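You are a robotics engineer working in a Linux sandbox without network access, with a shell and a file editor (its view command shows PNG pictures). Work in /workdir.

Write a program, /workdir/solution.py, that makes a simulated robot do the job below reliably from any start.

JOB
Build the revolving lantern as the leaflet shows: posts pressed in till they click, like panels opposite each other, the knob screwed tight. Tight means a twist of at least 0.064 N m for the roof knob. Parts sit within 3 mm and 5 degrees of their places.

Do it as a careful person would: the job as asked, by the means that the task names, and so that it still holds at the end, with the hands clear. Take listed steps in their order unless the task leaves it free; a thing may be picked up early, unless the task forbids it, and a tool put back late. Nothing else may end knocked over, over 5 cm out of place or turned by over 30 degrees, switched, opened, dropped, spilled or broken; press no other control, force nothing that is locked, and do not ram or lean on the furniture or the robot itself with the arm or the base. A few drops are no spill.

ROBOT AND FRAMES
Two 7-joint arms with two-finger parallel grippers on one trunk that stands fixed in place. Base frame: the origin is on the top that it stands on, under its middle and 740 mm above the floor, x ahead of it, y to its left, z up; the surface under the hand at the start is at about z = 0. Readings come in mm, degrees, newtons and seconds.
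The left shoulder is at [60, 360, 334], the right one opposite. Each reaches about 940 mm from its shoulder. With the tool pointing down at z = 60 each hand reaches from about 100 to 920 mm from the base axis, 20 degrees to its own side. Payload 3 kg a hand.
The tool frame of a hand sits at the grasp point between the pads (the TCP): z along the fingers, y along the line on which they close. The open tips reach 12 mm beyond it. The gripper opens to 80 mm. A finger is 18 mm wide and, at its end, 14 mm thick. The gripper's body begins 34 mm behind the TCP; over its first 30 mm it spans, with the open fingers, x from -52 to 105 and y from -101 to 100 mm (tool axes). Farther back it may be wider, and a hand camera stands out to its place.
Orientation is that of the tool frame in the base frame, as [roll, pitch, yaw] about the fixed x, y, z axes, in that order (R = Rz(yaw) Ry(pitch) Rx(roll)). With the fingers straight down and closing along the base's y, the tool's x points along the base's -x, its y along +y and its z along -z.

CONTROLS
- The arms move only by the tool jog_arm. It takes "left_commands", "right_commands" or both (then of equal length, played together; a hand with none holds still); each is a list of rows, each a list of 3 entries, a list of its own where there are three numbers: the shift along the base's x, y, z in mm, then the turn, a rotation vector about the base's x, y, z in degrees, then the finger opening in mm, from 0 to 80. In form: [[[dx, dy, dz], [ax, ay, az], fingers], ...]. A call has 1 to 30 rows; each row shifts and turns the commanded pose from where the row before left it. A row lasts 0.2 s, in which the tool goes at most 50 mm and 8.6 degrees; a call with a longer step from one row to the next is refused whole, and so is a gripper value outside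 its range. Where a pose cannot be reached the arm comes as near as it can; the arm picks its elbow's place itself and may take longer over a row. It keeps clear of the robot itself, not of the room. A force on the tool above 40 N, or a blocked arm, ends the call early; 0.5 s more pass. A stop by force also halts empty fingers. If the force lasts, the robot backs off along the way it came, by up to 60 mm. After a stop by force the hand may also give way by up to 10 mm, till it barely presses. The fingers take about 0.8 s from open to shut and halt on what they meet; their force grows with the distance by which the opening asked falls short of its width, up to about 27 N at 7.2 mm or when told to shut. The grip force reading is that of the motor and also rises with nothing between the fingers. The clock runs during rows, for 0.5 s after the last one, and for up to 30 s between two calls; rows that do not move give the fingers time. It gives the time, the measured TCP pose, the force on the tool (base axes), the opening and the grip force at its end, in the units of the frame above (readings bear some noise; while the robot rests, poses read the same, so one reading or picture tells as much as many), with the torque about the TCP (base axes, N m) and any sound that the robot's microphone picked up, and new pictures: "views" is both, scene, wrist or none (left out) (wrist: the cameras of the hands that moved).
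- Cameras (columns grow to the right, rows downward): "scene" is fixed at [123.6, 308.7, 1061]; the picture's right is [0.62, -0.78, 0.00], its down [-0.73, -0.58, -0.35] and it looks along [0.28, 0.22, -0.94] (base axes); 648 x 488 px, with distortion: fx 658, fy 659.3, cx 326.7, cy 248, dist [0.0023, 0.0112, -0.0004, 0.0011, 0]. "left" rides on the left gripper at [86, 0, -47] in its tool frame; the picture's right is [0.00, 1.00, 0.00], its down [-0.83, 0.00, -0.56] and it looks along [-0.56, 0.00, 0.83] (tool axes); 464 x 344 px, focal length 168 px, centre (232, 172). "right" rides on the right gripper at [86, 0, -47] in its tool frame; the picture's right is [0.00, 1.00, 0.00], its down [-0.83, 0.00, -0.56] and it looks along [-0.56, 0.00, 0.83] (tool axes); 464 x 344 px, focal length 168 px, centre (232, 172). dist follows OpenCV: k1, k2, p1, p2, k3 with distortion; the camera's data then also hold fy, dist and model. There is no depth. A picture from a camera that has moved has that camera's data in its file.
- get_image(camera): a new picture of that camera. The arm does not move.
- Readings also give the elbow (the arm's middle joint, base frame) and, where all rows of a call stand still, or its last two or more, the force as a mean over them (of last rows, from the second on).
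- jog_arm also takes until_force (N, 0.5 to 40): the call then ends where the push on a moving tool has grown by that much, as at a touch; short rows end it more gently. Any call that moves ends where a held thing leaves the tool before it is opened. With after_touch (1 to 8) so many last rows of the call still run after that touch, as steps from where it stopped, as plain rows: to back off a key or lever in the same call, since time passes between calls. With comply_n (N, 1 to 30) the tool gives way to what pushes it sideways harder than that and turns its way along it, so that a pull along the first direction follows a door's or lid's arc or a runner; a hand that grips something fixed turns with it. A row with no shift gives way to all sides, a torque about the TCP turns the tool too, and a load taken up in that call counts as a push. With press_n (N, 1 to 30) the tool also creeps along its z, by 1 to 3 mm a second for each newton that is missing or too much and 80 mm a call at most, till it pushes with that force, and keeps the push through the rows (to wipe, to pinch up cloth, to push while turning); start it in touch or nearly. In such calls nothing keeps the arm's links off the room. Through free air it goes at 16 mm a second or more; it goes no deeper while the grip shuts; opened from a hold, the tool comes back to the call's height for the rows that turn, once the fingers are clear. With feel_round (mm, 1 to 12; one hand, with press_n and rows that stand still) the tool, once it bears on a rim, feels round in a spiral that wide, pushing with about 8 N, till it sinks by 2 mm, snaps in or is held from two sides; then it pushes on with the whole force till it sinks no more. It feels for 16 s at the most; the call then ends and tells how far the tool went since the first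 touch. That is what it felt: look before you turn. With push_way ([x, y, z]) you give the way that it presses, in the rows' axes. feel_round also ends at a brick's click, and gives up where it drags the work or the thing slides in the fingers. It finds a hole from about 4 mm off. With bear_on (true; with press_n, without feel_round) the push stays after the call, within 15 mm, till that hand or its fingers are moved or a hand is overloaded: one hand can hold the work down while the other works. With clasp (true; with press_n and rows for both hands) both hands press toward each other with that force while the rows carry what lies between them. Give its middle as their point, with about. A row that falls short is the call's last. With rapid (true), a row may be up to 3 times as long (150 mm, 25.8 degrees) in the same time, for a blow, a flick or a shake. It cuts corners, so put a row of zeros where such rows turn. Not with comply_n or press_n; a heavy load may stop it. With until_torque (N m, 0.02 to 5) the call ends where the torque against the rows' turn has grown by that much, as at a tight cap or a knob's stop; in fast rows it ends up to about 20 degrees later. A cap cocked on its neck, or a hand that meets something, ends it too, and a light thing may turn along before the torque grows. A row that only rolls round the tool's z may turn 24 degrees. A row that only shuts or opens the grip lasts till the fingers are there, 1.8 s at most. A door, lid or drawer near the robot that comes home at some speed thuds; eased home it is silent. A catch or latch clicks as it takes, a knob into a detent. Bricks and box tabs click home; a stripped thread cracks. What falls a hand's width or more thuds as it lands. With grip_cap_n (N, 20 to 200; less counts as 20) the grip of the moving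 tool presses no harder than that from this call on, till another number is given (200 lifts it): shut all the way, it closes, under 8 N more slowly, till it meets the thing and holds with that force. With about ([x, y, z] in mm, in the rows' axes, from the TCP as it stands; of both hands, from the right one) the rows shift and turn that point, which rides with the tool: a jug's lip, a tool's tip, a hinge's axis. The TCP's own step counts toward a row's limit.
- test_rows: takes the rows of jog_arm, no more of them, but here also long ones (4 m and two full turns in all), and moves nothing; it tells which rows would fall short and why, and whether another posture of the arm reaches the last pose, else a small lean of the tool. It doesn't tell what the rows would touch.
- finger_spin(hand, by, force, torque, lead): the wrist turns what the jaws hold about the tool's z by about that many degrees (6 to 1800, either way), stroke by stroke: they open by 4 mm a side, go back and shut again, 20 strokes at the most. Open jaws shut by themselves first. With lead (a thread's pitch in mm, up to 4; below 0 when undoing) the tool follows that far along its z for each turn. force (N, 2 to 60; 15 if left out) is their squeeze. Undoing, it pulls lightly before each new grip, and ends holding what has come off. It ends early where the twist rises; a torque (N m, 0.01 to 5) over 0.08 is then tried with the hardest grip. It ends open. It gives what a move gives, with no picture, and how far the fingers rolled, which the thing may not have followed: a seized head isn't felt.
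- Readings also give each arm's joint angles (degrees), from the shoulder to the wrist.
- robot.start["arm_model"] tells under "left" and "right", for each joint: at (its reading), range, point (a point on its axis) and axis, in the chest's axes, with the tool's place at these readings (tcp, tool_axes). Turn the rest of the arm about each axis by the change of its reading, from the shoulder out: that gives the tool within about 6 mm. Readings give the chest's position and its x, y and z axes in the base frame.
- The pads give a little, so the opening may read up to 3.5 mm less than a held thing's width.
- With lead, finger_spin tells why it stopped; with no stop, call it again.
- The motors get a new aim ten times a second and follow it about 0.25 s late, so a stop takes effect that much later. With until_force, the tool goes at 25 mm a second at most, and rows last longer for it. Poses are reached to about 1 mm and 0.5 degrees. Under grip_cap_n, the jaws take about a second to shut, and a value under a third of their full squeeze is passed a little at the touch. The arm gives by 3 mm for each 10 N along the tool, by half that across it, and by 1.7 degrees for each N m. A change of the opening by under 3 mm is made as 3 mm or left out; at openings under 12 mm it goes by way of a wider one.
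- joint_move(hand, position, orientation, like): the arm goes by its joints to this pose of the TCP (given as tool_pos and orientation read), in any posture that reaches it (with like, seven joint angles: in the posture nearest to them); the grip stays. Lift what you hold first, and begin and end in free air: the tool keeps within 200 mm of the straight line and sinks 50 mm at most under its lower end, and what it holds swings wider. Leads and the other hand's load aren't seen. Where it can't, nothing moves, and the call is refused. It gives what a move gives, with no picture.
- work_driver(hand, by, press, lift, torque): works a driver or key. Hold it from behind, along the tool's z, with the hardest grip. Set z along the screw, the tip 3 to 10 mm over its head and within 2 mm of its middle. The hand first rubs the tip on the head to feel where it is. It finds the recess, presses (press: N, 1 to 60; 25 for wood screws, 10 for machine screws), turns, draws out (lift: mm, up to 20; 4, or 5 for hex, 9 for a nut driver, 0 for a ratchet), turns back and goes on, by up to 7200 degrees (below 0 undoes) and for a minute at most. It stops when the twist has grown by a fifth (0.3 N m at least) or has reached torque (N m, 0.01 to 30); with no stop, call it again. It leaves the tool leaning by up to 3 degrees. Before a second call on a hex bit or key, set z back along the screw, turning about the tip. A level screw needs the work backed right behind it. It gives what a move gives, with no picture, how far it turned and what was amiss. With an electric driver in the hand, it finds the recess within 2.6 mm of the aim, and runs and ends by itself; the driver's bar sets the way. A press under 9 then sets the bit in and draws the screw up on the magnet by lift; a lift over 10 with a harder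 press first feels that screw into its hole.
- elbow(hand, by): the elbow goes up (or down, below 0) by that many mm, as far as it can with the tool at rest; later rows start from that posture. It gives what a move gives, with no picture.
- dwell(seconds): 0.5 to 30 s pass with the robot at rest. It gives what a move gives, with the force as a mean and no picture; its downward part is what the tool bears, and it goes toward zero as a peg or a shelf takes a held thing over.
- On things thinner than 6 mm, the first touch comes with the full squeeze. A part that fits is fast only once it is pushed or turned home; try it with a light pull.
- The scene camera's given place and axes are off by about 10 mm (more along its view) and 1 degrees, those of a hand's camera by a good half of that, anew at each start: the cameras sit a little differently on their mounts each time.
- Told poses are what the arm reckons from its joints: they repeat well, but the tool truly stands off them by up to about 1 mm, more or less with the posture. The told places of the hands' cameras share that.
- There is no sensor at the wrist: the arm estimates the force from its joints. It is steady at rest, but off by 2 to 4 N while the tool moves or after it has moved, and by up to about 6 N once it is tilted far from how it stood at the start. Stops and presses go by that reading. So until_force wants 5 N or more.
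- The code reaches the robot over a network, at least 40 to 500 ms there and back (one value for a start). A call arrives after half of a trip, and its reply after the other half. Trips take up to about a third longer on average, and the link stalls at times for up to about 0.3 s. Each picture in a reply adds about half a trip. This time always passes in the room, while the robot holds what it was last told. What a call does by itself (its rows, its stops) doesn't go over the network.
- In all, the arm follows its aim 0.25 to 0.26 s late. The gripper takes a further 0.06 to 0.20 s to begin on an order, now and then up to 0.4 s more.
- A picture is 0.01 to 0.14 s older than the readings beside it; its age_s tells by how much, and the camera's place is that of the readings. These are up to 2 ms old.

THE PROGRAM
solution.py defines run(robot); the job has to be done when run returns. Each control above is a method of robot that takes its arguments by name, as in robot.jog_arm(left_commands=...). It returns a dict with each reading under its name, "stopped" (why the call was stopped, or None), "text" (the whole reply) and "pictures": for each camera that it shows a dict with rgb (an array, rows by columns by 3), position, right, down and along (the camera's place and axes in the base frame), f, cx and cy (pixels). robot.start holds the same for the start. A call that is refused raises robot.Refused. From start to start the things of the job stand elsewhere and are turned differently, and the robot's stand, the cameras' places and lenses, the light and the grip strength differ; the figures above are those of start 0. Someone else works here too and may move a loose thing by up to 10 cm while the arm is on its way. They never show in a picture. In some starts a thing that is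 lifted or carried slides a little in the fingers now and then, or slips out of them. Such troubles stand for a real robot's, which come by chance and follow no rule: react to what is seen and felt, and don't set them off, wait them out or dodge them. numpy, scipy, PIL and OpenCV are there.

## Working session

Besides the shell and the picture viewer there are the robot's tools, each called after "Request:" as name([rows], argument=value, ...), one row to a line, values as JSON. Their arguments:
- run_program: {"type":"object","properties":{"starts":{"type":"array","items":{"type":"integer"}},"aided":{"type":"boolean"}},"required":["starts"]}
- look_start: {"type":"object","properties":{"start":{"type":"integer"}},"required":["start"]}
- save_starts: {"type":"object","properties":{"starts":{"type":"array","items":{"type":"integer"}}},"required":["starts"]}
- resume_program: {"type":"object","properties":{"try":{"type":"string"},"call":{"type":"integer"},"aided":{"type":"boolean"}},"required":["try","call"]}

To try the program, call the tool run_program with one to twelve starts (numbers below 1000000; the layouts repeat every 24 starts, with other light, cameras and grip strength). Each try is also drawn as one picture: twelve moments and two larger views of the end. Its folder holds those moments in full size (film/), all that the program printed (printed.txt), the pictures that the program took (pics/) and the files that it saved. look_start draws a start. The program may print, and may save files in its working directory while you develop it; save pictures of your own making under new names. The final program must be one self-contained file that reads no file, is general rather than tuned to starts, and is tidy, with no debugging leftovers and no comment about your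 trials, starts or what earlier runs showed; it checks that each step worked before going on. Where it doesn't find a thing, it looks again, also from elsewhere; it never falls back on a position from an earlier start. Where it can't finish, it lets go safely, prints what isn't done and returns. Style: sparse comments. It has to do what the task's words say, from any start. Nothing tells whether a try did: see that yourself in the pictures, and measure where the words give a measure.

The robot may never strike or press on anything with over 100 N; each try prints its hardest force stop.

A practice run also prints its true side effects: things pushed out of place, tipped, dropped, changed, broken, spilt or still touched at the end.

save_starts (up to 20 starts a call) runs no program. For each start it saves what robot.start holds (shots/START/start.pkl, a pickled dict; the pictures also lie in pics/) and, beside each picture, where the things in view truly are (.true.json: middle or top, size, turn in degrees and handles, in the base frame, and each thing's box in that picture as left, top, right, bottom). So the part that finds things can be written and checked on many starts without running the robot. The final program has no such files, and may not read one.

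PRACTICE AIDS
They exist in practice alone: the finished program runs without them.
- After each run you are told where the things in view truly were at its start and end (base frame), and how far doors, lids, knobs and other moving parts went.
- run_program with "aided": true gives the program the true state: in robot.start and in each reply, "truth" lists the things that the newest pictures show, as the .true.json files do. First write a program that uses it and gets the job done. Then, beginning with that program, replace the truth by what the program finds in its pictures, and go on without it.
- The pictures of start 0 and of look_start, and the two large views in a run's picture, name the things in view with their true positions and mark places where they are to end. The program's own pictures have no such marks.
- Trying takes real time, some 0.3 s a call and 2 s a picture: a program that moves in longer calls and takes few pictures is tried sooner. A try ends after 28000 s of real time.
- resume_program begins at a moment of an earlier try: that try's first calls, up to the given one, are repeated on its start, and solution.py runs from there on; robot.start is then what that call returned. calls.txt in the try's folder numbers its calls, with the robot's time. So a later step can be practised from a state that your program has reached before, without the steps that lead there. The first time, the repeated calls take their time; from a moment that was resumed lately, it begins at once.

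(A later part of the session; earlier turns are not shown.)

```bash
cd /workdir; cat src/c_parts.py src/d_arm.py src/e_space.py
```

```text
# ---------------------------------------------------------------- the kit (mm; each part's origin is its foot)

BASE_TOP, LAMP_SEAT, POST_SEAT, SOCKET = 22.0, 14.0, 8.0, 54.0
CORNERS = [(SOCKET, SOCKET), (-SOCKET, SOCKET), (-SOCKET, -SOCKET), (SOCKET, -SOCKET)]
RACK_PITCH, PANEL_PITCH = 45.0, 40.0


def base_shape():
    shape = Shape()
    shape.square(68, 22, ANY, 20)
    shape.square(70, 0, RED, 10)
    shape.ring(18.6, 22, ANY, 24)
    for corner in CORNERS:
        shape.square(5.6, 22, DARK, 4, corner)
    shape.block((-68, -68, 0), (68, 68, 22))
    shape.block((-70, -70, 0), (70, 70, 4))
    return shape


def lamp_shape():
    shape = Shape()
    shape.cone(18, 0, 18, 22, WHITE, 6)
    shape.ring(17.8, 22, LIGHT, 32)
    shape.ring(18, 0, WHITE, 24)
    shape.ring(4.9, 22, DARK, 16)
    return shape


def spindle_shape():
    shape = Shape()
    for r0, z0, r1, z1, count in ((3, 2, 3, 20, 5), (7, 22, 7, 36, 5), (7, 36, 5.2, 42, 2), (3, 42, 3, 85, 14),
                                  (5.5, 85, 5.5, 88, 0), (2, 88, 2, 99, 4), (2, 99, 0.6, 104, 2)):
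        shape.cone(r0, z0, r1, z1, BRASS, count)
    shape.ring(5.5, 88, ANY, 12)
    shape.ring(5.2, 42, ANY, 10)
    shape.ring(7, 22, BRASS, 12)
    return shape


def drum_shape():
    shape = Shape()
    shape.cone(27.8, 0, 27.8, 51, ANY, 8)
    shape.cone(6, 51, 6, 58, count=0)
    shape.ring(27.8, 51, ANY, 32)
    shape.ring(27.8, 0, RED, 32, side=UP)
    shape.ring(6.1, 58, ANY, 16)
    shape.ring(2.2, 58, DARK, 8)
    return shape


def post_shape():
    shape = Shape()
    for k in range(4):
        frame = flat(yaw=90 * k)
        x, y = frame[:3, 0], frame[:3, 1]
        for sign in (-1, 1):
            edge = 9 * x + 2.2 * sign * y
            shape.line(edge + 14 * UP, edge + 118 * UP, -sign * y, DARK, 12)
            shape.line(edge + 14 * UP, 9 * x + 9 * sign * y + 14 * UP, count=3)
            shape.line(7.6 * x + 3.6 * sign * y + 122 * UP, 7.6 * x + 7.6 * sign * y + 122 * UP, count=2)
        shape.line(9 * (x + y) + 14 * UP, 9 * (x + y) + 118 * UP, count=12)
        shape.line(4.5 * (x - y), 4.5 * (x + y), count=3)
        shape.line(5.5 * (x + y) + 2 * UP, 5.5 * (x + y) + 14 * UP, count=3)
    shape.block((-9, -9, 14), (9, 9, 119))
    shape.block((-7.6, -7.6, 119), (7.6, 7.6, 122))
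    shape.block((-5, -5, 0), (5, 5, 14))
    shape.cone(4, 122, 4, 133, ANY, 3)
    shape.cone(4, 133, 2.3, 137, ANY, 0)
    shape.ring(2.3, 137, ANY, 8)
    return shape


def panel_shape():
    shape = Shape()
    for y in (-1.5, 1.5):
        corners = [(-49, y, 0), (49, y, 0), (49, y, 108), (-49, y, 108)]
        for a, b in zip(corners, corners[1:] + corners[:1]):
            shape.line(a, b, count=14)
    for x, z in itertools.product((-49, 49), (0, 108)):
        shape.line((x, -1.5, z), (x, 1.5, z), count=3)
    shape.block((-49, -1.5, 0), (49, 1.5, 108))
    return shape


def frame_shape():
    shape = Shape()
    for z, count in ((11, 20), (0, 10)):
        shape.square(68, z, ANY if z else RED, count)
        shape.square(40, z, ANY if z else RED, count * 2 // 3, inward=False)
    for k, corner in enumerate(CORNERS):
        shape.ring(4.45, 11, ANY, 10, corner)
        shape.block((40, -68, 0), (68, 68, 11), flat(yaw=90 * k))
    return shape


def roof_shape():
    shape = Shape()
    shape.square(66, 17, ANY, 20)
    shape.square(66, 13, GREEN, 10)
    shape.block((-66, -66, 13), (66, 66, 17))
    shape.block((-39, -39, 0), (39, 39, 13))
    shape.cone(66, 17, 40, 24, count=0, sides=4)
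    shape.cone(40, 24, 9, 43, count=0, sides=4)
    shape.cone(10.9, 44, 10.9, 61, ANY, 4)
    shape.ring(10.9, 61, ANY, 20)
    shape.cone(2.8, 61, 2.8, 71, BRASS, 3)
    shape.ring(2.1, 72, ANY, 8)
    return shape


def knob_shape():
    shape = Shape()
    for r0, z0, r1, z1, count in ((13, 0, 12.8, 17, 8), (12, 17.3, 5.5, 21, 2), (5.5, 21, 7.7, 27, 3),
                                  (7.7, 27, 4.7, 32, 3), (4.7, 32, 0.6, 36, 3)):
        shape.cone(r0, z0, r1, z1, BRASS, count)
    shape.ring(13, 0, ANY, 24)
    shape.ring(12.3, 17.3, ANY, 24)
    shape.ring(3.2, 0, DARK, 10)
    return shape


def slab_shape(x, y, height):
    shape = Shape()
    for z in (0, height):
        corners = [(-x, -y, z), (x, -y, z), (x, y, z), (-x, y, z)]
        for a, b in zip(corners, corners[1:] + corners[:1]):
            shape.line(a, b, count=int(np.linalg.norm(np.subtract(a, b)) / 10) + 2)
    shape.block((-x, -y, 0), (x, y, height))
    return shape


SHAPES = {"base": base_shape(), "lamp": lamp_shape(), "spindle": spindle_shape(), "drum": drum_shape(),
          "post": post_shape(), "panel": panel_shape(), "frame": frame_shape(), "roof": roof_shape(),
          "knob": knob_shape(), "rack": slab_shape(112, 22, 19), "stand": slab_shape(30, 80, 22)}


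# ---------------------------------------------------------------- arms

MOUNT = np.array([86.0, 0.0, -47.0])
MOUNT_AXES = turn((0, -34.24, 0)) @ turn((0, 0, 90))
HAND_CORNERS = np.array([(x, y, z) for z in (-42, -85) for x, y in
                         ((110, 0), (-54, 0), (22, 102), (22, -102), (-22, 102), (-22, -102))])


class Failed(Exception):
    pass


class Arm:
    def __init__(self, robot, hand):
        self.robot, self.hand, self.reading = robot, hand, robot.start
        model = robot.start["arm_model"][hand]
        self.axes = unit(model["axis"])
        self.points = np.array(model["point"]) + robot.start["chest position"]
        self.rest = np.array(model["at"])
        self.limits = np.array(model["range"])
        axes = Rotation.from_matrix(np.transpose(model["tool_axes"])).as_matrix()
        self.rest_tool = pose(np.add(model["tcp"], robot.start["chest position"]), axes)
        self.shoulder = self.points[0]
        self.sense = np.sign(self.axes[0, 2])
        self.opening = 80.0
        self.lens = np.zeros(6)

    @property
    def tool(self):
        angles = self.reading[self.hand + "_orientation"]
        return pose(self.reading[self.hand + "_tool_pos"], Rotation.from_euler("xyz", angles, degrees=True).as_matrix())

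    @property
    def gap(self):
        return self.reading[self.hand + "_finger_gap"]

    @property
    def force(self):
        return np.array(self.reading[self.hand + "_wrist_force"])

    @property
    def joints(self):
        return np.array(self.reading[self.hand + "_joint angles"])

    def chain(self, joints):
        """Tool poses and each joint's axis and point, for many sets of joint angles."""
        frames = np.tile(np.eye(4), (len(joints), 1, 1))
        axes, points = [], []
        for axis, point, angle in zip(self.axes, self.points, np.radians(joints - self.rest).T):
            axes.append(frames[:, :3, :3] @ axis)
            points.append(frames[:, :3, :3] @ point + frames[:, :3, 3])
            link = np.tile(np.eye(4), (len(joints), 1, 1))
            link[:, :3, :3] = Rotation.from_rotvec(angle[:, None] * axis).as_matrix()
            link[:, :3, 3] = point - link[:, :3, :3] @ point
            frames = frames @ link
        return frames @ self.rest_tool, np.stack(axes, 1), np.stack(points, 1)

    def bearing(self, position):
        offset = np.asarray(position)[..., :2] - self.shoulder[:2]
        return np.degrees(np.arctan2(offset[..., 1], offset[..., 0])), np.linalg.norm(offset, axis=-1)

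    def solve(self, tools):
        """Elbow-up joint angles for many tool poses, and how far each falls short."""
        tools = np.asarray(tools)
        heading = self.bearing(tools[:, :3, 3] - 200 * tools[:, :3, 2])[0]
        yaw = np.degrees(np.arctan2(-tools[:, 0, 1], tools[:, 1, 1]))
        joints = np.tile([0.0, 15.0, 0.0, 115.0, 0.0, 50.0, 0.0], (len(tools), 1))
        joints[:, 0] = self.sense * heading
        joints[:, 6] = wrap(self.sense * (heading - yaw) + 45) - 45
        for _ in range(30):
            reached, axes, points = self.chain(joints)
            twist = Rotation.from_matrix(tools[:, :3, :3] @ reached[:, :3, :3].transpose(0, 2, 1)).as_rotvec()
            error = np.hstack([(tools - reached)[:, :3, 3], 300 * twist])
            slopes = np.concatenate([np.cross(axes, reached[:, None, :3, 3] - points), 300 * axes], 2)
            slopes[:, 2] = 0
            step = np.linalg.solve(slopes @ slopes.transpose(0, 2, 1) + 150 * np.eye(7), slopes @ error[..., None])[..., 0]
            joints += np.degrees(step) / np.maximum(1, np.abs(step).max(1, keepdims=True) / 0.3)
            joints[:, 3] = np.clip(joints[:, 3], 30, 200)
        return joints, np.linalg.norm(error, axis=1)

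    def strain(self, tools):
        """Zero for an easy pose; grows near the arm's limits and the robot's body, and is 20 or more beyond them."""
        tools = np.asarray(tools)
        joints, short = self.solve(tools)
        low = np.array([-140, -180, -1, 50, -80, -10, -180]) - joints
        high = joints - np.array([140, 75, 1, 360, 80, 150, 90])
        over = np.maximum(np.maximum(low, high), 0) / np.array([15, 20, 1, 16, 50, 18, 15])
        wrist = tools[:, :3, 3] - 210 * tools[:, :3, 2]
        corners = HAND_CORNERS @ tools[:, :3, :3].transpose(0, 2, 1) + tools[:, None, :3, 3]
        near = [(350 - np.linalg.norm(wrist - self.shoulder, axis=1)) / 72,
                (np.where(corners[..., 2] < 160, 106, 85) - self.bearing(corners)[1]).max(1) / 18]
        column = self.shoulder[:2] * (1, -1)
        near.append((210 - np.linalg.norm(wrist[:, :2] - column, axis=1)) / 26)
        near.append((130 - np.linalg.norm(corners[..., :2] - column, axis=2).min(1)) / 20)
        near.append((85 - np.linalg.norm(corners[..., :2], axis=2).min(1)) / 30)
        over = np.column_stack([over, np.maximum(np.transpose(near), 0)])
        return (over ** 2).sum(1) * 2.5 + 20 * (over > 1.25).any(1) + np.minimum(short / 2, 50) * (short > 2)

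    def rows(self, tools, start=None, step=45.0, swing=8.0):
        rows, last = [], self.tool if start is None else start
        for tool in tools:
            shift, twist = (tool - last)[:3, 3], turn_of(tool[:3, :3] @ last[:3, :3].T)
            count = int(max(1, np.ceil(np.linalg.norm(shift) / step), np.ceil(np.linalg.norm(twist) / swing)))
            rows += [[(shift / count).tolist(), (twist / count).tolist(), float(self.opening)]] * count
            last = tool
        return rows

    def rest_rows(self, count):
        return [[[0.0] * 3, [0.0] * 3, float(self.opening)]] * count

    def call(self, name, **arguments):
        self.reading = getattr(self.robot, name)(**arguments)
        return self.reading

    def jog(self, rows, look=False, **options):
        """Plays the rows; true if all of them ran without a stop."""
        for first in range(0, len(rows), 30):
            if look and first + 30 >= len(rows):
                options["views"] = "wrist"
            self.call("jog_arm", **{self.hand + "_commands": rows[first:first + 30]}, **options)
            if self.reading["stopped"] or "out of reach" in self.reading["text"]:
                return False
        return True

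    def go(self, *tools, step=45.0, swing=8.0, rest=0, look=False, **options):
        return self.jog(self.rows(tools, None, step, swing) + self.rest_rows(rest + look), look, **options)

    def grip(self, opening, **options):
        self.opening = float(np.clip(opening, 0, 80))
        return self.jog(self.rest_rows(2), **options)

    def view(self):
        picture = self.reading.get("pictures", {}).get(self.hand)
        if picture is None:
            picture = self.robot.get_image(camera=self.hand)["pictures"][self.hand]
        view = View(picture, self.hand, self.tool, self.gap)
        view.told = pose(apply(self.tool, MOUNT), view.told[:3, :3])
        view.camera = view.told @ nudge(self.lens)
        return view

    def route(self, start, goal, height):
        """Up, round the shoulder at a safe radius without unwinding the wrist, and down."""
        (a0, r0), (a1, r1) = self.bearing(start[:3, 3]), self.bearing(goal[:3, 3])
        yaws, leans = [], []
        for tool, angle in ((start, a0), (goal, a1)):
            yaw = np.degrees(np.arctan2(-tool[0, 1], tool[1, 1]))
            yaws.append(angle - self.sense * (wrap(self.sense * (angle - yaw) + 45) - 45))
            leans.append(turn_of(downward(yaw).T @ tool[:3, :3]))
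        z0, z1 = max(start[2, 3], height), max(goal[2, 3], height)
        count = int(max(1, np.ceil(abs(a1 - a0) / 20), np.ceil(abs(yaws[1] - yaws[0]) / 40)))
        tools = []
        for t in np.linspace(0, 1, count + 1):
            angle, radius = np.radians(a0 + t * (a1 - a0)), r0 + t * (r1 - r0)
            radius += max(0, 380 - radius) * min(1, 2.5 * min(t, 1 - t)) * min(1, abs(a1 - a0) / 40)
            x, y = self.shoulder[:2] + radius * np.array([np.cos(angle), np.sin(angle)])
            axes = downward(yaws[0] + t * (yaws[1] - yaws[0])) @ turn(leans[0] + t * (leans[1] - leans[0]))
            tools.append(pose((x, y, z0 + t * (z1 - z0)), axes))
        return tools[int(z0 == start[2, 3]):] + ([goal] if z1 > goal[2, 3] else [])

    def reaches(self, tools):
        try:
            reply = self.robot.test_rows(**{self.hand + "_commands": self.rows(tools, None, 2000, 170)})
        except self.robot.Refused:
            return False
        return "every row is in reach" in reply["text"]

    def raise_elbow(self):
        _, _, points = self.chain(np.vstack([self.joints, self.solve([self.tool])[0]]))
        if np.linalg.norm(points[0, 3] - points[1, 3]) > 70 and points[1, 3, 2] > points[0, 3, 2] + 3:
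            self.call("elbow", hand=self.hand, by=float(points[1, 3, 2] - points[0, 3, 2]))


# ---------------------------------------------------------------- free space

CELL = 4.0
GRID = np.stack(np.meshgrid(np.arange(-120, 800, CELL), np.arange(-480, 1000, CELL), indexing="ij"), -1)


def lift(points, z):
    return np.concatenate([points, np.full(points.shape[:-1] + (1,), float(z))], -1)


def cells(points):
    index = np.round((points[..., :2] - GRID[0, 0]) / CELL).astype(int)
    return np.clip(index[..., 0], 0, GRID.shape[0] - 1), np.clip(index[..., 1], 0, GRID.shape[1] - 1)


def disc(radius):
    size = 2 * int(round(radius / CELL)) + 1
    return cv2.getStructuringElement(cv2.MORPH_ELLIPSE, (size, size))


def box_points(low, high, pitch=7.0):
    axes = [np.linspace(a, b, int(np.ceil((b - a) / pitch)) + 1) for a, b in zip(low, high)]
    points = np.stack(np.meshgrid(*axes), -1).reshape(-1, 3)
    return points[(np.isclose(points, low) | np.isclose(points, high)).any(1)]


HAND_BODY = np.vstack([box_points((-23, -103, -100), (23, 103, -33), 9), box_points((-54, -18, -88), (-24, 18, -40)),
                       box_points((72, -15, -88), (111, 15, -44)), box_points((24, -5, -100), (76, 5, -70), 10),
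                       box_points((-45, -45, -220), (45, 45, -108), 16), box_points((-75, -75, -160), (75, 75, -122), 25)])


def finger_points(gap):
    one = np.vstack([box_points((-9, gap / 2, -12), (9, gap / 2 + 16, 12)),
                     box_points((-10, gap / 2 + 8, -33), (10, gap / 2 + 27, -24))])
    return np.vstack([one, one * (1, -1, 1)])


def height_map(things):
    heights = np.zeros(GRID.shape[:2], np.float32)
    for shape, frame in things:
        (i0, i1), (j0, j1) = cells(frame[:3, 3] + np.array([[-150], [150]]))
        local = apply(inverse(frame), lift(GRID[i0:i1, j0:j1], 0))
        for normals, offsets in shape.solids:
            rate = normals @ frame[2, :3]
            room = offsets + 0.5 * CELL * np.sqrt(np.maximum(1 - rate ** 2, 0)) - local @ normals.T
            cross = room / np.where(np.abs(rate) < 1e-6, 1e-6, rate)
            top = np.where(rate > -1e-6, cross, 1e4).min(-1)
            foot = np.where(rate > -1e-6, -1e4, cross).max(-1)
            heights[i0:i1, j0:j1] = np.maximum(heights[i0:i1, j0:j1], np.where(top > foot, top, 0))
    return heights


class Space:
    """Tells how near a hand comes to what stands on the table."""

    MARGINS = ((0, 60.0), (4, 5.0), (8, 1.5), (16, 0.6), (28, 0.25))

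    def __init__(self, heights, clutter):
        self.levels = [cv2.dilate(heights, disc(margin)) for margin, _ in self.MARGINS]
        self.clutter = cv2.dilate(clutter, disc(8))

    def cost(self, arm, tools, gap):
        tools = np.asarray(tools)
        points = np.vstack([HAND_BODY, finger_points(gap)])
        world = points @ tools[:, :3, :3].transpose(0, 2, 1) + tools[:, None, :3, 3]
        wrist = arm.chain(arm.solve(tools)[0])[2][:, 5]
        ball = 68 * unit(box_points((-1, -1, -1), (1, 1, 0), 0.4))
        world = np.concatenate([wrist[:, None] + ball, world], 1)
        body = np.arange(world.shape[1]) < len(ball) + len(HAND_BODY)
        where, z = cells(world), world[..., 2]
        cost = np.minimum((z < self.clutter[where]).sum(1) / 12.0, 12.0)
        for (margin, price), heights in zip(self.MARGINS, self.levels):
            cost += price * (z < heights[where] + np.where(body, min(2 + margin / 2, 7), -4)).any(1)
        return cost
```

```bash
cd /workdir; cat src/g_handle.py; cat dev/dlib.py
```

```text
# ---------------------------------------------------------------- handling

class Thing:
    def __init__(self, kind, frame, colour=None):
        self.kind, self.frame, self.colour = kind, frame, colour
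        self.shape = SHAPES[kind]
        self.seat = None

    @property
    def place(self):
        return self.frame[:3, 3]


# Grasp point in the part's frame, its width there, the opening to come with, tilts, and the yaws that look alike.
ROUND, SQUARE = np.arange(0, 360, 15), np.arange(0, 360, 90)
GRIPS = {"lamp": ((0, 0, 21), 36, 56, (0, -12, 12, -24, -34, -43, -50), ROUND),
         "spindle": ((0, 0, 101), 4, 24, (0, -12, 12, -24, -40, -55), ROUND),
         "drum": ((0, 0, 43), 55.6, 76, (0, -12, 12, -24), ROUND),
         "post": ((0, 0, 114), 18, 36, (0, -10, 10, -20, -35), SQUARE),
         "panel": ((0, 0, 101), 3, 20, (0, -10, 10, -20), (0, 180)),
         "frame": ((0, 54, 14), 28, 48, (0, -10, 10, -20), SQUARE),
         "roof": ((0, 0, 57), 21.8, 42, (0, -10, 10, -20), SQUARE),
         "knob": ((0, 0, 15), 26, 44, (0,), ROUND)}


def tip_depth(tilt):
    return 12 * np.cos(np.radians(tilt)) + 9 * abs(np.sin(np.radians(tilt)))


def grasps(kind):
    """Tool poses in the part's frame, each with its price."""
    point, _, _, tilts, _ = GRIPS[kind]
    yaws = {"frame": (0, 180), "roof": (0, 15, -15, 30, -30)}.get(kind, (0,))
    for tilt, yaw in itertools.product(tilts, yaws):
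        rise = tip_depth(tilt) - 12 if kind in ("lamp", "frame", "roof") else 0.0
        yield pose(point + rise * UP, downward(yaw, tilt)), abs(tilt) / 12 + abs(wrap(yaw, 180)) / 30


def swayed(frame, six, pivot=(0, 0, 0)):
    """The frame shifted and turned along the room's axes, about a point of its own."""
    axes = turn(six[3:6]) @ frame[:3, :3]
    return pose(apply(frame, pivot) + six[:3] - axes @ pivot, axes)


class Handler:
    def __init__(self, robot):
        self.robot = robot
        self.arms = [Arm(robot, hand) for hand in HANDS]
        self.things, self.base, self.active = [], None, None
        self.clutter = np.zeros(GRID.shape[:2], np.float32)

    def note(self, *words, **data):
        pass

    def space(self, *without):
        return Space(height_map([(t.shape, t.frame) for t in self.things if t not in without]), self.clutter)

    def around(self, position, *without, radius=260):
        return [(t.shape, t.frame) for t in self.things
                if t not in without and np.linalg.norm(t.place[:2] - position[:2]) < radius]

    def polar(self, arm, bearing, radius, z, tilt=0.0):
        return pose(arm.shoulder * (1, 1, 0) + turn((0, 0, bearing)) @ (radius, 0, z), downward(bearing, tilt))

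    def travel(self, arm, goal, height=260.0, look=False):
        route = arm.route(arm.tool, goal, height)
        arm.go(*route[:-1] if len(route) > 1 and route[-1][2, 3] < route[-2][2, 3] - 1 else route)
        arm.raise_elbow()
        for _ in range(2):
            arm.go(goal, step=35, rest=1, look=look)
            if apart(arm.tool, goal) < 3:
                return
            if arm.reading["stopped"]:
                break
        raise Failed("the %s hand could not get to %s" % (arm.hand, goal[:3, 3].round()))

    def park(self, arm):
        self.travel(arm, self.polar(arm, 155 if arm.hand == "left" else -60, 480, 360, -30), 360)

    def use(self, arm):
        if self.active not in (None, arm):
            self.park(self.active)
        self.active = arm

    def rate(self, arm, tools, gap, space, top):
        """The price of coming straight down to each tool pose from the height `top`."""
        tools = np.array(tools)
        price = arm.strain(tools)
        fair = np.flatnonzero(price < 20)
        if len(fair):
            for height in (140.0, top):
                raised = tools[fair].copy()
                raised[:, 2, 3] = np.maximum(raised[:, 2, 3], height)
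                price[fair] = np.maximum(price[fair], arm.strain(raised))
            price[fair] += space.cost(arm, tools[fair], gap)
        return price + 60 * (price >= 20)

    def calibrate(self, arm):
        """Finds how the hand camera sits on its mount, from three close looks at the base."""
        base, space, views = self.base, self.space(), []
        bearing = arm.bearing(base.place)[0]
        arm.opening = 80.0
        for side in (-80, 30, 140):
            options = list(itertools.product((0, -20, 20, -40, 40), (0, -12, -24, 12, -36), (165, 200, 240)))
            tools = []
            for offset, tilt, distance in options:
                axes = downward(bearing + arm.sense * (side + offset), tilt)
                tools.append(pose(apply(base.frame, (0, 0, BASE_TOP)) - axes @ (distance * MOUNT_AXES[:, 2] + MOUNT), axes))
            price = self.rate(arm, tools, 80, space, 200) + np.abs(np.add(options, (0, 6, -165))) @ (1 / 40, 1 / 30, 1 / 50)
            for k in np.argsort(price)[:25]:
                if price[k] < 20 and arm.reaches(arm.route(arm.tool, tools[k], 200)):
                    self.travel(arm, tools[k], 200, look=True)
                    views.append(arm.view())
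                    break
        others = self.around(base.place, base)

        def layout(x):
            frame = swayed(base.frame, np.array([x[6], x[7], 0, 0, 0, x[8]]))
            return [(view, view.told @ nudge(x[:6]), base.shape, frame, others) for view in views]

        x, share, _ = fit(layout, (8, 8, 8, 1, 1, 1, 8, 8, 4), (20, 14, 10, 6, 4, 2, 2))
        self.note("lens", arm.hand, x, share, entries=layout(x))
        if share < 0.6 or len(views) < 2:
            raise Failed("the %s camera could not be set by the base" % arm.hand)
        arm.lens, base.frame = x[:6], layout(x)[0][3]

    def refit(self, thing, views, shift=3.0, reaches=(6, 4, 2, 2)):
        """The share of the loose thing's edges that the views show near where it was, and its frame there."""
        lean = 1.5 if thing.kind in ("post", "panel", "spindle") else 0.05
        others = self.around(thing.place, thing)
        pivot = (0, 0, 14) if thing.kind == "knob" else (0, 0, 0)

        def layout(x):
            return [(view, view.camera, thing.shape, swayed(thing.frame, x, pivot), others) for view in views]

        x, share, doubt = fit(layout, (shift, shift, 0.7, lean, lean, 10.0 if thing.kind == "knob" else shift), reaches)
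        self.note("refit", thing.kind, x, share, doubt[:3], entries=layout(x))
        return share, swayed(thing.frame, x, pivot)

    def refit_lantern(self, views, held=(), shift=2.0, reaches=(5, 3, 2, 2)):
        parts = [self.base] + [t for t in self.things if t.seat is not None]
        others = self.around(self.base.place, *parts, *[t for t, _ in held]) + [(t.shape, frame) for t, frame in held]
        hiders = [others + [(t.shape, t.frame) for t in parts if t is not part] for part in parts]

        def layout(x):
            frame = swayed(self.base.frame, x)
            return [(view, view.camera, part.shape, frame if part is self.base else frame @ part.seat, hider)
                    for view in views for part, hider in zip(parts, hiders)]

        x, share, doubt = fit(layout, (shift, shift, 0.7, 0.05, 0.05, shift), reaches)
        self.note("lantern", x, share, doubt[:3], entries=layout(x))
        self.base.frame = swayed(self.base.frame, x)
        for part in parts[1:]:
            part.frame = self.base.frame @ part.seat
        return share

    def refit_held(self, thing, view, held, spread=(0.7, 0.3, 0.7, 0.4, 1.0, 0.4), reaches=(4, 3, 2, 2)):
        others = self.around(view.tool[:3, 3], thing)

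        def layout(x):
            return [(view, view.camera, thing.shape, view.tool @ nudge(x) @ held, others)]

        x, share, doubt = fit(layout, spread, reaches)
        self.note("held", thing.kind, x, share, doubt[:3], entries=layout(x))
        return share, nudge(x) @ held

    def plan(self, thing, seats):
        """Ways to take the thing and bring it to one of the frames `seats`, the cheapest first."""
        _, width, opening, _, alike = GRIPS[thing.kind]
        space, plans = self.space(thing), []
        for arm, (grasp, price) in itertools.product(self.arms, grasps(thing.kind)):
            holds = [flat(yaw=yaw) @ grasp for yaw in alike]
            top = 170 + grasp[2, 3]
            take = self.rate(arm, [thing.frame @ hold for hold in holds], opening, space, top)
            if take.min() > 60:
                continue
            give = self.rate(arm, [seat @ hold for seat in seats for hold in holds], width + 12, space, top)
            for i, j in itertools.product(np.argsort(take)[:2], np.argsort(give)[:2]):
                spin = holds[j % len(holds)] @ inverse(holds[i])
                plans.append((price + take[i] + give[j] + 0.2 * (arm is not self.active), arm, holds[i], j // len(holds), spin))
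        return sorted(plans, key=lambda entry: entry[0])

    def choose(self, thing, seats):
        """The cheapest plan whose whole way the robot says it can reach."""
        for price, arm, hold, index, spin in self.plan(thing, seats)[:60]:
            if price > 55:
                break
            self.use(arm)
            top = 170 + hold[2, 3]
            grasp, goal = thing.frame @ hold, seats[index] @ spin @ hold
            if arm.reaches(arm.route(arm.tool, grasp, 200) + arm.route(grasp, goal, top)):
                self.note("==", thing.kind, arm.hand, price, "tilt", 180 - lean_of(hold), index)
                return arm, hold, index, spin
            self.note("  no", arm.hand, price, 180 - lean_of(hold))
        raise Failed("no way to bring the %s to its place" % thing.kind)

    def take(self, arm, thing, hold):
        _, width, opening, _, _ = GRIPS[thing.kind]
        arm.opening = float(opening)
        views = []
        for rise, reaches in ((130, (8, 5, 3, 2)), (55, (5, 3, 2, 2))):
            goal = moved(thing.frame @ hold, rise * UP)
            self.travel(arm, goal, 200 if views == [] else 0, look=True)
            views.append(arm.view())
            share, thing.frame = self.refit(thing, views, reaches=reaches)
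        arm.go(moved(thing.frame @ hold, 45 * UP), step=15)
        arm.go(thing.frame @ hold, step=10, rest=1, until_force=9)
        self.note("down", arm=arm)
        held = inverse(arm.tool) @ thing.frame
        arm.grip(width - 3 if thing.kind == "drum" else 0)
        self.note("shut", arm=arm)
        held[:3, 3] -= (0, apply(held, GRIPS[thing.kind][0] if thing.kind != "frame" else hold[:3, 3])[1], 0)
        arm.go(moved(arm.tool, 25 * UP), step=6)
        self.note("lifted", arm=arm)
        return held
import pickle, traceback, time
np.set_printoptions(precision=2, suppress=True, linewidth=190)
NAMES={'lantern base':'base','round lamp':'lamp','brass spindle':'spindle','picture drum':'drum','top frame':'frame','lantern roof':'roof','grooved post':'post','roof knob':'knob','red lantern panel':'panel','yellow lantern panel':'panel'}
class Logged:
    LOG=[]; VIEWS=[]; TEXT=[]
    def note(self,*words,arm=None,entries=None,**data):
        s=' '.join(('%.2f'%w if isinstance(w,float) else str(w)) for w in words)
        if arm is not None:
            r=arm.reading; extra=[l for l in r['text'].split('\n') if l.strip() and not l.startswith(('clock','left_','right_','chest','left joints','right joints','stops so'))]
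            s+=' %s t%.0f %s F%s M%s gap %.1f/%.0f %s'%(arm.hand[0],r['clock'],arm.tool[:3,3].round(1),arm.force,r[arm.hand+'_moment'],arm.gap,r[arm.hand+'_grasp_force'],' | '.join(extra)[:260])
        if entries is not None:
            names={id(v):k for k,v in SHAPES.items()}; E=[]
            for e in entries:
                if not any(e[0] is v for v in self.VIEWS): self.VIEWS.append(e[0])
                E.append(([e[0] is v for v in self.VIEWS].index(True),e[1],names.get(id(e[2])),e[3],[(names.get(id(a)),b) for a,b in e[4]]))
            s='#%d '%len(self.LOG)+s; self.LOG.append(E)
        self.TEXT.append(s); open('notes.txt','a').write(s+'\n')
    def dump(self):
        V=[dict(v.__dict__,rgb=v.rgb.astype(np.uint8),fingers=None) for v in self.VIEWS]
        pickle.dump((V,self.LOG),open('log.pkl','wb'))
    def truth(self,arm,*kinds,near=None):
        for t in arm.reading.get('truth',[]):
            if NAMES.get(t['name']) in kinds and (near is None or np.hypot(*(np.array(t['centre'][:2])-near[:2]))<110): self.note('    truth',t['name'],t['centre'],t['yaw'],t['tilt'],t['foot_top_z'])
    def from_truth(self,tr):
        T=[]
        for t in tr:
            k=NAMES.get(t['name']); c=t['centre']
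            if not k:
                if 'leaflet' in t['name']:
                    loc=apply(inverse(flat(c[0],c[1],0,t['yaw'])),lift(GRID,0)); m=(abs(loc[...,0])<210)&(abs(loc[...,1])<97)
                    self.clutter[m]=np.maximum(self.clutter[m],np.minimum((loc[...,1][m]+97)*1.9,265))
                elif 'hold' not in t['name']:
                    loc=apply(inverse(flat(c[0],c[1],0,t['yaw'])),lift(GRID,0)); m=(abs(loc[...,0])<t['size'][0]/2+2)&(abs(loc[...,1])<t['size'][1]/2+2)
                    self.clutter[m]=np.maximum(self.clutter[m],t['foot_top_z'][1])
                continue
            F=flat(c[0],c[1],t['foot_top_z'][0],t['yaw'])
            if k=='knob': F=flat(c[0],c[1],13,t['yaw'])@pose((0,0,0),turn((0,90,0)))@pose((0,0,-18))
            T.append(Thing(k,F,t['name'].split()[0] if k=='panel' else None))
        P=sorted([t for t in T if t.kind=='post'],key=lambda t:t.place[0]); T.append(Thing('rack',flat(*P[1].place[:2],0,yaw_of(P[1].frame)+90)))
        P=[t for t in T if t.kind=='panel']; T.append(Thing('stand',flat(*np.mean([p.place[:2] for p in P],0),0,yaw_of(P[0].frame))))
        self.things=T; self.base=[t for t in T if t.kind=='base'][0]
    def true_survey(self):
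        tr={}
        def add(r):
            for t in r['truth']: tr[(t['name'],tuple(t['centre']))]=t
        add(self.robot.start); L,R=self.arms; S=[]
        for a in self.arms:
            a.opening=0.0; a.go(moved(a.tool,UP*max(1,360-a.tool[2,3])))
        self.park(R); self.active=L
        for b,r in((62,400),(15,400),(-38,420)):
            self.travel(L,self.polar(L,b,r,310,-28),310,look=True); add(L.reading); S.append(L.view())
        self.from_truth(tr.values()); self.calibrate(L); self.use(R); R.opening=0.0
        for b,r in((72,560),(45,430)):
            self.travel(R,self.polar(R,b,r,310,-28),310,look=True); add(R.reading); S.append(R.view())
        self.calibrate(R)
        for v in S: v.camera=v.told@nudge(self.arms[v.hand=='right'].lens)
        self.note('survey',entries=[(v,v.camera,self.base.shape,self.base.frame,[]) for v in S])
        pickle.dump(list(tr.values()),open('truth.pkl','wb'))
```

```bash
cd /workdir; cat dev/e5.py; cat dev/see.py; cat tmp/fp.py; cat dev/off.py; cat tmp/p1.py
```

```text
class Dev(Logged,Handler):
    def put(self,thing,seats,entry,push):
        arm,hold,j,spin=self.choose(thing,[self.base.frame@s for s in seats])
        held=self.take(arm,thing,hold); seat=seats[j]@spin
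        goal=lambda up: moved(self.base.frame@seat,up*UP)@inverse(held)
        top=170+hold[2,3]
        self.travel(arm,goal(entry+60),top,look=True)
        for up in (entry+12,entry+5,None):
            v=arm.view(); _,held=self.refit_held(thing,v,held); self.refit_lantern([v],[(thing,v.tool@held)])
            self.note('off',(inverse(self.base.frame@seat)@v.tool@held)[:3,3],turn_of(inverse(self.base.frame@seat)@v.tool@held),arm=arm)
            if up: arm.go(goal(up),step=12,rest=1,look=True)
        arm.go(goal(-1.5),step=4 if entry<30 else 6,until_force=7); self.note('in',(arm.tool@held)[2,3],arm=arm)
        arm.jog(arm.rest_rows(2)); self.note('rest',(arm.tool@held)[2,3],arm=arm)
        arm.jog(arm.rest_rows(10),press_n=push,push_way=[0,0,-1]); self.note('press',(arm.tool@held)[2,3],arm=arm)
        arm.jog(arm.rest_rows(1),look=True); self.note('rest',(arm.tool@held)[2,3],arm=arm); self.refit_held(thing,arm.view(),held)
        arm.grip(GRIPS[thing.kind][1]+12); thing.frame=self.base.frame@seat
        arm.go(moved(arm.tool,60*UP),step=15,look=True); self.truth(arm,thing.kind,'base',near=self.base.place)
        _,F=self.refit(thing,[arm.view()]); thing.seat=seat
        self.refit_lantern([arm.view()])
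        return j
    def main(self):
        self.true_survey(); out=[]
        for arm in self.arms[::-1]:
            self.use(arm); arm.opening=30.0; self.travel(arm,pose((300,0,300),downward(-arm.sense*-50)),300)
            for z in (125,240,330):
                for az in (0,-35,35):
                    for yaw in (0,-45,-90,-180) if arm.hand=='left' else (0,45,90,180):
                        rs=list(range(260,59,-10)); P=lambda r: pose(turn((0,0,az))@(r,0,z),downward(yaw))
                        T=arm.route(arm.tool,P(280),0)[-6:]
                        out.append((arm.hand,z,az,yaw,[None]*len(T)+rs,self.robot.test_rows(**{arm.hand+'_commands':arm.rows(T+[P(r) for r in rs],None,2000,170)})['text']))
        pickle.dump(out,open('reach.pkl','wb'))
        of=lambda k,c=None:[t for t in self.things if t.kind==k and t.seat is None and t.colour==c]
        self.put(of('lamp')[0],[flat(z=14)],8,8)
        self.put(of('spindle')[0],[flat(z=16)],22,10)
        self.put(of('drum')[0],[flat(z=59)],62,4)
        S=[flat(*c,8) for c in CORNERS]
        for p in of('post'): S.pop(self.put(p,S,14,22))
        S=[flat(yaw=a)@flat(0,54,22) for a in SQUARE]
        p=of('panel','red'); j=self.put(p[0],S,108,6); self.put(p[1],[S[(j+2)%4]],108,6)
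        S=[S[(j+1)%4],S[(j+3)%4]]
        for p in of('panel','yellow'): S.pop(self.put(p,S,108,6))
        self.put(of('frame')[0],[flat(z=130)],15,8)
        self.put(of('roof')[0],[flat(z=130)],15,8)
def run(robot):
    d=Dev(robot)
    try: d.main()
    except Exception: traceback.print_exc()
    d.dump()
import sys,pickle,glob
sys.path.insert(0,'/workdir/dev')
for f in sorted(glob.glob('/workdir/src/[a-h]_*.py')): exec(open(f).read())
np.set_printoptions(precision=2,suppress=True,linewidth=170)
from mont import mont
def load(run):
    V,L=pickle.load(open(glob.glob(f'/workdir/runs/{run}*/log.pkl')[0],'rb')); W=[]
    for d in V:
        v=View.__new__(View); v.__dict__=dict(d,rgb=d['rgb'].astype(np.float32),fingers=fingers(d['gap'])); W.append(v)
    return [[(W[i],c,SHAPES.get(k),F,[(SHAPES[a],b) for a,b in o if a]) for i,c,k,F,o in E] for E in L]
def overlay(entries,size=520,pad=14,dots=True,box=None):
    v=entries[-1][0]; entries=[e for e in entries if e[0] is v]
    SS=[Sight(*e) for e in entries]; SS=[S for S in SS if len(S.points)]
    if box is None:
        a=np.vstack([S.pixels for S in SS]) if SS else np.array([[150,120],[310,330]])
        c=(a.min(0)+a.max(0))/2; h=np.ptp(a,axis=0).max()/2+pad
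    else: c=np.array(box[:2],float); h=box[2]
    s=size/(2*h); M=np.array([[s,0,size/2-s*c[0]],[0,s,size/2-s*c[1]]])
    im=cv2.warpAffine(v.rgb[:,:,::-1].astype(np.uint8),M,(size,size),flags=cv2.INTER_CUBIC)
    for S in SS if dots else []:
        S.measure(2); ok=((np.abs(S.offsets)<0.9)&(S.weights>0.15)).any(1)
        for p,o in zip(S.pixels,ok): cv2.circle(im,tuple(int(round(t*16)) for t in M@[*p,1]),24,(0,255,0) if o else (255,0,255),-1,cv2.LINE_AA,4)
    return im
if __name__=='__main__':
    L=load(sys.argv[1]); ims=[]
    for t in sys.argv[2].split(','):
        n=int(t.rstrip('rf')); ims.append((t,overlay(L[n],int(sys.argv[4]) if len(sys.argv)>4 else 480,dots='r' not in t,box=(232,172,232) if 'f' in t else None)))
    mont(ims,'/workdir/tmp/a.png',int(sys.argv[3]) if len(sys.argv)>3 else 4,1)
def ortho(v,cam,F,xr,yr,s=8,grid=10):
    xs=np.arange(xr[0],xr[1],1/s); ys=np.arange(yr[1],yr[0],-1/s)
    P=F[:3,3]+xs[None,:,None]*F[:3,0]+ys[:,None,None]*F[:3,1]
    im=cv2.remap(v.rgb[:,:,::-1].astype(np.uint8),v.project(P,cam).astype(np.float32),None,cv2.INTER_CUBIC)
    for y in range(int(np.ceil(yr[0]/grid)*grid),int(yr[1]),grid):
        r=int((yr[1]-y)*s); cv2.line(im,(0,r),(14,r),(255,255,0),1); cv2.putText(im,str(y),(16,r+4),0,0.4,(255,255,0),1)
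    for x in range(int(np.ceil(xr[0]/grid)*grid),int(xr[1]),grid):
        c=int((x-xr[0])*s); cv2.line(im,(c,im.shape[0]-12),(c,im.shape[0]),(255,255,0),1); cv2.putText(im,str(x),(c-6,im.shape[0]-14),0,0.4,(255,255,0),1)
    return im

def bundle(make,d0,groups,sp=(1.5,1.5,1.5,1,1,1),sd=1.5,reaches=(4,3,2,2,2),fixed=()):
    """groups: list of (F,[(view,cam,others)])"""
    names=[k for k in d0 if k not in fixed]; n=len(names); x=np.zeros(n+6*len(groups)); prior=np.array([sd]*n+list(sp)*len(groups))
    shape=lambda x: make(**dict(d0,**{k:d0[k]+x[i] for i,k in enumerate(names)}))
    for reach in reaches:
        sh0=shape(x); alt=[shape(x+0.01*np.eye(len(x))[i]) for i in range(n)]; J=[];O=[];W=[];E=[]
        for g,(F0,vs) in enumerate(groups):
            p=x[n+6*g:n+6*g+6]; F=F0@nudge(p)
            for v,c,o in vs:
                S=Sight(v,c,sh0,F,o); E.append((v,c,sh0,F,o))
                if not len(S.points): continue
                S.measure(reach); j=np.zeros((len(S.points),len(x))); eye=apply(inverse(F),c[:3,3])
                f=lambda G,P:((v.project(apply(G,P),c)-S.pixels)*S.normal).sum(1)/0.01
                for i in range(n): j[:,i]=f(F,alt[i].outline(eye)[S.keep,:3])
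                for i in range(6): j[:,n+6*g+i]=f(F0@nudge(p+0.01*np.eye(6)[i]),S.points)
                J.append(j);O.append(S.offsets);W.append(S.weights)
        J,O,W=np.vstack(J),np.vstack(O),np.vstack(W); ch=np.zeros(len(x))
        for w in np.geomspace(reach*.6,reach*.25,5):
            m=O-(J@ch)[:,None]; vo=W*np.exp(-.5*(m/w)**2); pk=vo.argmax(1)[:,None]; wt=np.take_along_axis(vo,pk,1)[:,0]/.36
            N=J.T@(J*wt[:,None])+np.diag(prior**-2.); ch=np.linalg.solve(N,J.T@(wt*np.take_along_axis(O,pk,1)[:,0])-x/prior**2)
        x=x+ch
    sg=np.sqrt(np.diag(np.linalg.inv(N)))
    print('share %.2f'%((np.abs(m)<.9)&(W>.15)).any(1).mean(),' '.join(f'{k}={d0[k]+x[i]:.2f}({sg[i]:.2f})' for i,k in enumerate(names)),'mean pose',x[n:].reshape(-1,6).mean(0))
    return E
def gather(runs,kind,least=0.7,far=230):
    G=[]; seen=set()
    for r in runs:
        for E in load(r):
            for v,c,sh,F,o in E:
                key=(id(v),tuple((F[:3,3]/20).round()))
                if sh is SHAPES[kind] and key not in seen and np.linalg.norm(c[:3,3]-F[:3,3])<far:
                    S=Sight(v,c,sh,F,o)
                    if len(S.points)<20: continue
                    S.measure(2)
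                    if ((np.abs(S.offsets)<0.9)&(S.weights>0.15)).any(1).mean()>least: G.append((F,[(v,c,o)])); seen.add(key)
        globals().setdefault('KEEP',[]).append(G)
    return G
__name__='m'; exec(open('/workdir/dev/see.py').read())
def post(S=13,C=119,T=122,ins=1.4,h=9,g=2.2,g2=3.6,fl=4.7,t=5.3,tf=4.6,tz=2,pr=4,pz=133,tr=2.3,top=137):
    shape = Shape()
    for k in range(4):
        frame = flat(yaw=90 * k); x, y = frame[:3, 0], frame[:3, 1]
        for sign in (-1, 1):
            e = h * x + g * sign * y; c=h*x+h*sign*y
            shape.line(e + (S+8) * UP, e + C * UP, -sign * y, DARK, 12)
            shape.line(e + S * UP, c + S * UP, count=3)
            shape.line(e + C * UP, c + C * UP, count=3)
            shape.line((h-ins) * x + g2 * sign * y + T * UP, (h-ins) * (x + sign * y) + T * UP, count=3)
            shape.line(e+C*UP,(h-ins) * x + g2 * sign * y + T * UP,count=2)
        shape.line(h*(x+y)+C*UP,(h-ins)*(x+y)+T*UP,count=2)
        shape.line(h * (x + y) + S * UP, h * (x + y) + C * UP, count=12)
        shape.line(tf * (x - y), tf * (x + y), count=4)
        shape.line(t * (x + y) + tz * UP, t * (x + y) + S * UP, count=3)
    shape.block((-h, -h, S), (h, h, C)); shape.block((ins-h, ins-h, C), (h-ins, h-ins, T)); shape.block((-tf, -tf, 0), (tf, tf, S))
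    shape.cone(pr, T, pr, pz, ANY, 4); shape.cone(pr, pz, tr, top, ANY, 2); shape.ring(tr, top, ANY, 10)
    return shape
G=gather(['010'],'post',0.72); print(len(G))
d=dict(S=13,C=119,T=122,ins=1.4,h=9,g=2.2,g2=3.6,t=5.3,tf=4.6,pr=4,pz=133,tr=2.3,top=137)
E=bundle(post,d,G,fixed=('S','top'),reaches=(4,3,2,2,2,2))
mont([(str(i),overlay([E[i]],430,6)) for i in np.linspace(0,len(E)-1,8).astype(int)],'/workdir/tmp/a.png',4,1)
def spin(r0=3,z0=1.5,r1=7,a=21,b=36,r2=5.2,c=42,r3=3,d=85,e=88,r4=5.5,r5=2,f=99,r6=.6):
    shape = Shape()
    for A in ((r0,z0,r0,a,5),(r1,a,r1,b,5),(r1,b,r2,c,2),(r3,c,r3,d,14),(r4,d,r4,e,0),(r5,e,r5,f,4),(r5,f,r6,104,2)): shape.cone(*A[:4],ANY,A[4])
    shape.ring(r4,e,ANY,12); shape.ring(r2,c,ANY,10); shape.ring(r1,a,ANY,12); shape.ring(r0-.6,0,ANY,8); shape.ring(r6,104,ANY,6)
    return shape
G=gather(['010','011'],'spindle',0.7); print(len(G))
E=bundle(spin,dict(r0=3,r1=7,a=21,b=36,r2=5.2,c=42,r3=3,e=88,r4=5.5,r5=2,f=99,r6=.6),G,sp=(1,1,.5,1,1,1))
def lamp(r=18,h=22,rt=17.8,rb=18,hole=4.9):
    shape = Shape(); shape.cone(r, 0, r, h, WHITE, 6); shape.ring(rt, h, LIGHT, 32); shape.ring(rb, 0, WHITE, 24); shape.ring(hole, h, DARK, 16); return shape
G=gather(['010','011'],'lamp',0.7); print(len(G))
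E2=bundle(lamp,dict(r=18,h=22,rt=17.8,rb=18,hole=4.9),G,sp=(1,1,.5,.2,.2,1))
mont([(str(i),overlay([E[i]],430,6)) for i in np.linspace(0,len(E)-1,4).astype(int)]+[(str(i),overlay([E2[i]],430,6)) for i in np.linspace(0,len(E2)-1,4).astype(int)],'/workdir/tmp/b.png',4,1)
import sys,pickle,glob,json
for f in sorted(glob.glob('/workdir/src/[a-h]_*.py'))+['/workdir/dev/dlib.py']: exec(open(f).read())
class Fake:
    def __init__(s,n): s.start=pickle.load(open(f'/workdir/shots/{n}/start.pkl','rb'))
def truth(n):
    tr={}
    for f in glob.glob(f'/workdir/shots/{n}/pics/*.true.json'):
        for t in json.load(open(f))['things']: tr[(t['name'],tuple(t['centre']))]=t
    return list(tr.values())
class Off(Logged,Handler):
    def note(self,*a,**k): pass
def world(n):
    d=Off(Fake(n)); d.from_truth(truth(n)); return d
exec(open('/workdir/dev/off.py').read())
for n in map(int,sys.argv[1:]):
    d=world(n); out=[]
    of=lambda k,c=None:[t for t in d.things if t.kind==k and t.seat is None and t.colour==c]
    def put(t,seats):
        P=d.plan(t,[d.base.frame@s for s in seats])
        if P: price,arm,hold,j,spin=P[0]; out.append('%s:%s%.0f/%.0f'%(t.kind[:3],arm.hand[0],price,180-lean_of(hold)))
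        else: j=0; out.append(t.kind[:3]+':--')
        t.seat=seats[j]; t.frame=d.base.frame@t.seat; return j
    put(of('lamp')[0],[flat(z=14)]); put(of('spindle')[0],[flat(z=16)]); put(of('drum')[0],[flat(z=59)])
    S=[flat(*c,8) for c in CORNERS]
    for i,p in enumerate(sorted(of('post'),key=lambda t:t.place[0])):
        S.pop(put(p,S))
        if i==0 and d.arms[0].bearing(d.base.place)[1]<300:
            d.base.frame[0,3]=405
            for t in d.things:
                if t.seat is not None: t.frame=d.base.frame@t.seat
    S=[flat(yaw=a)@flat(0,54,22) for a in SQUARE]
    p=of('panel','red'); j=put(p[0],S); put(p[1],[S[(j+2)%4]]); S=[S[(j+1)%4],S[(j+3)%4]]
    for p in of('panel','yellow'): S.pop(put(p,S))
    put(of('frame')[0],[flat(z=130)]); put(of('roof')[0],[flat(z=130)])
    print(n,' '.join(out),flush=True)
```

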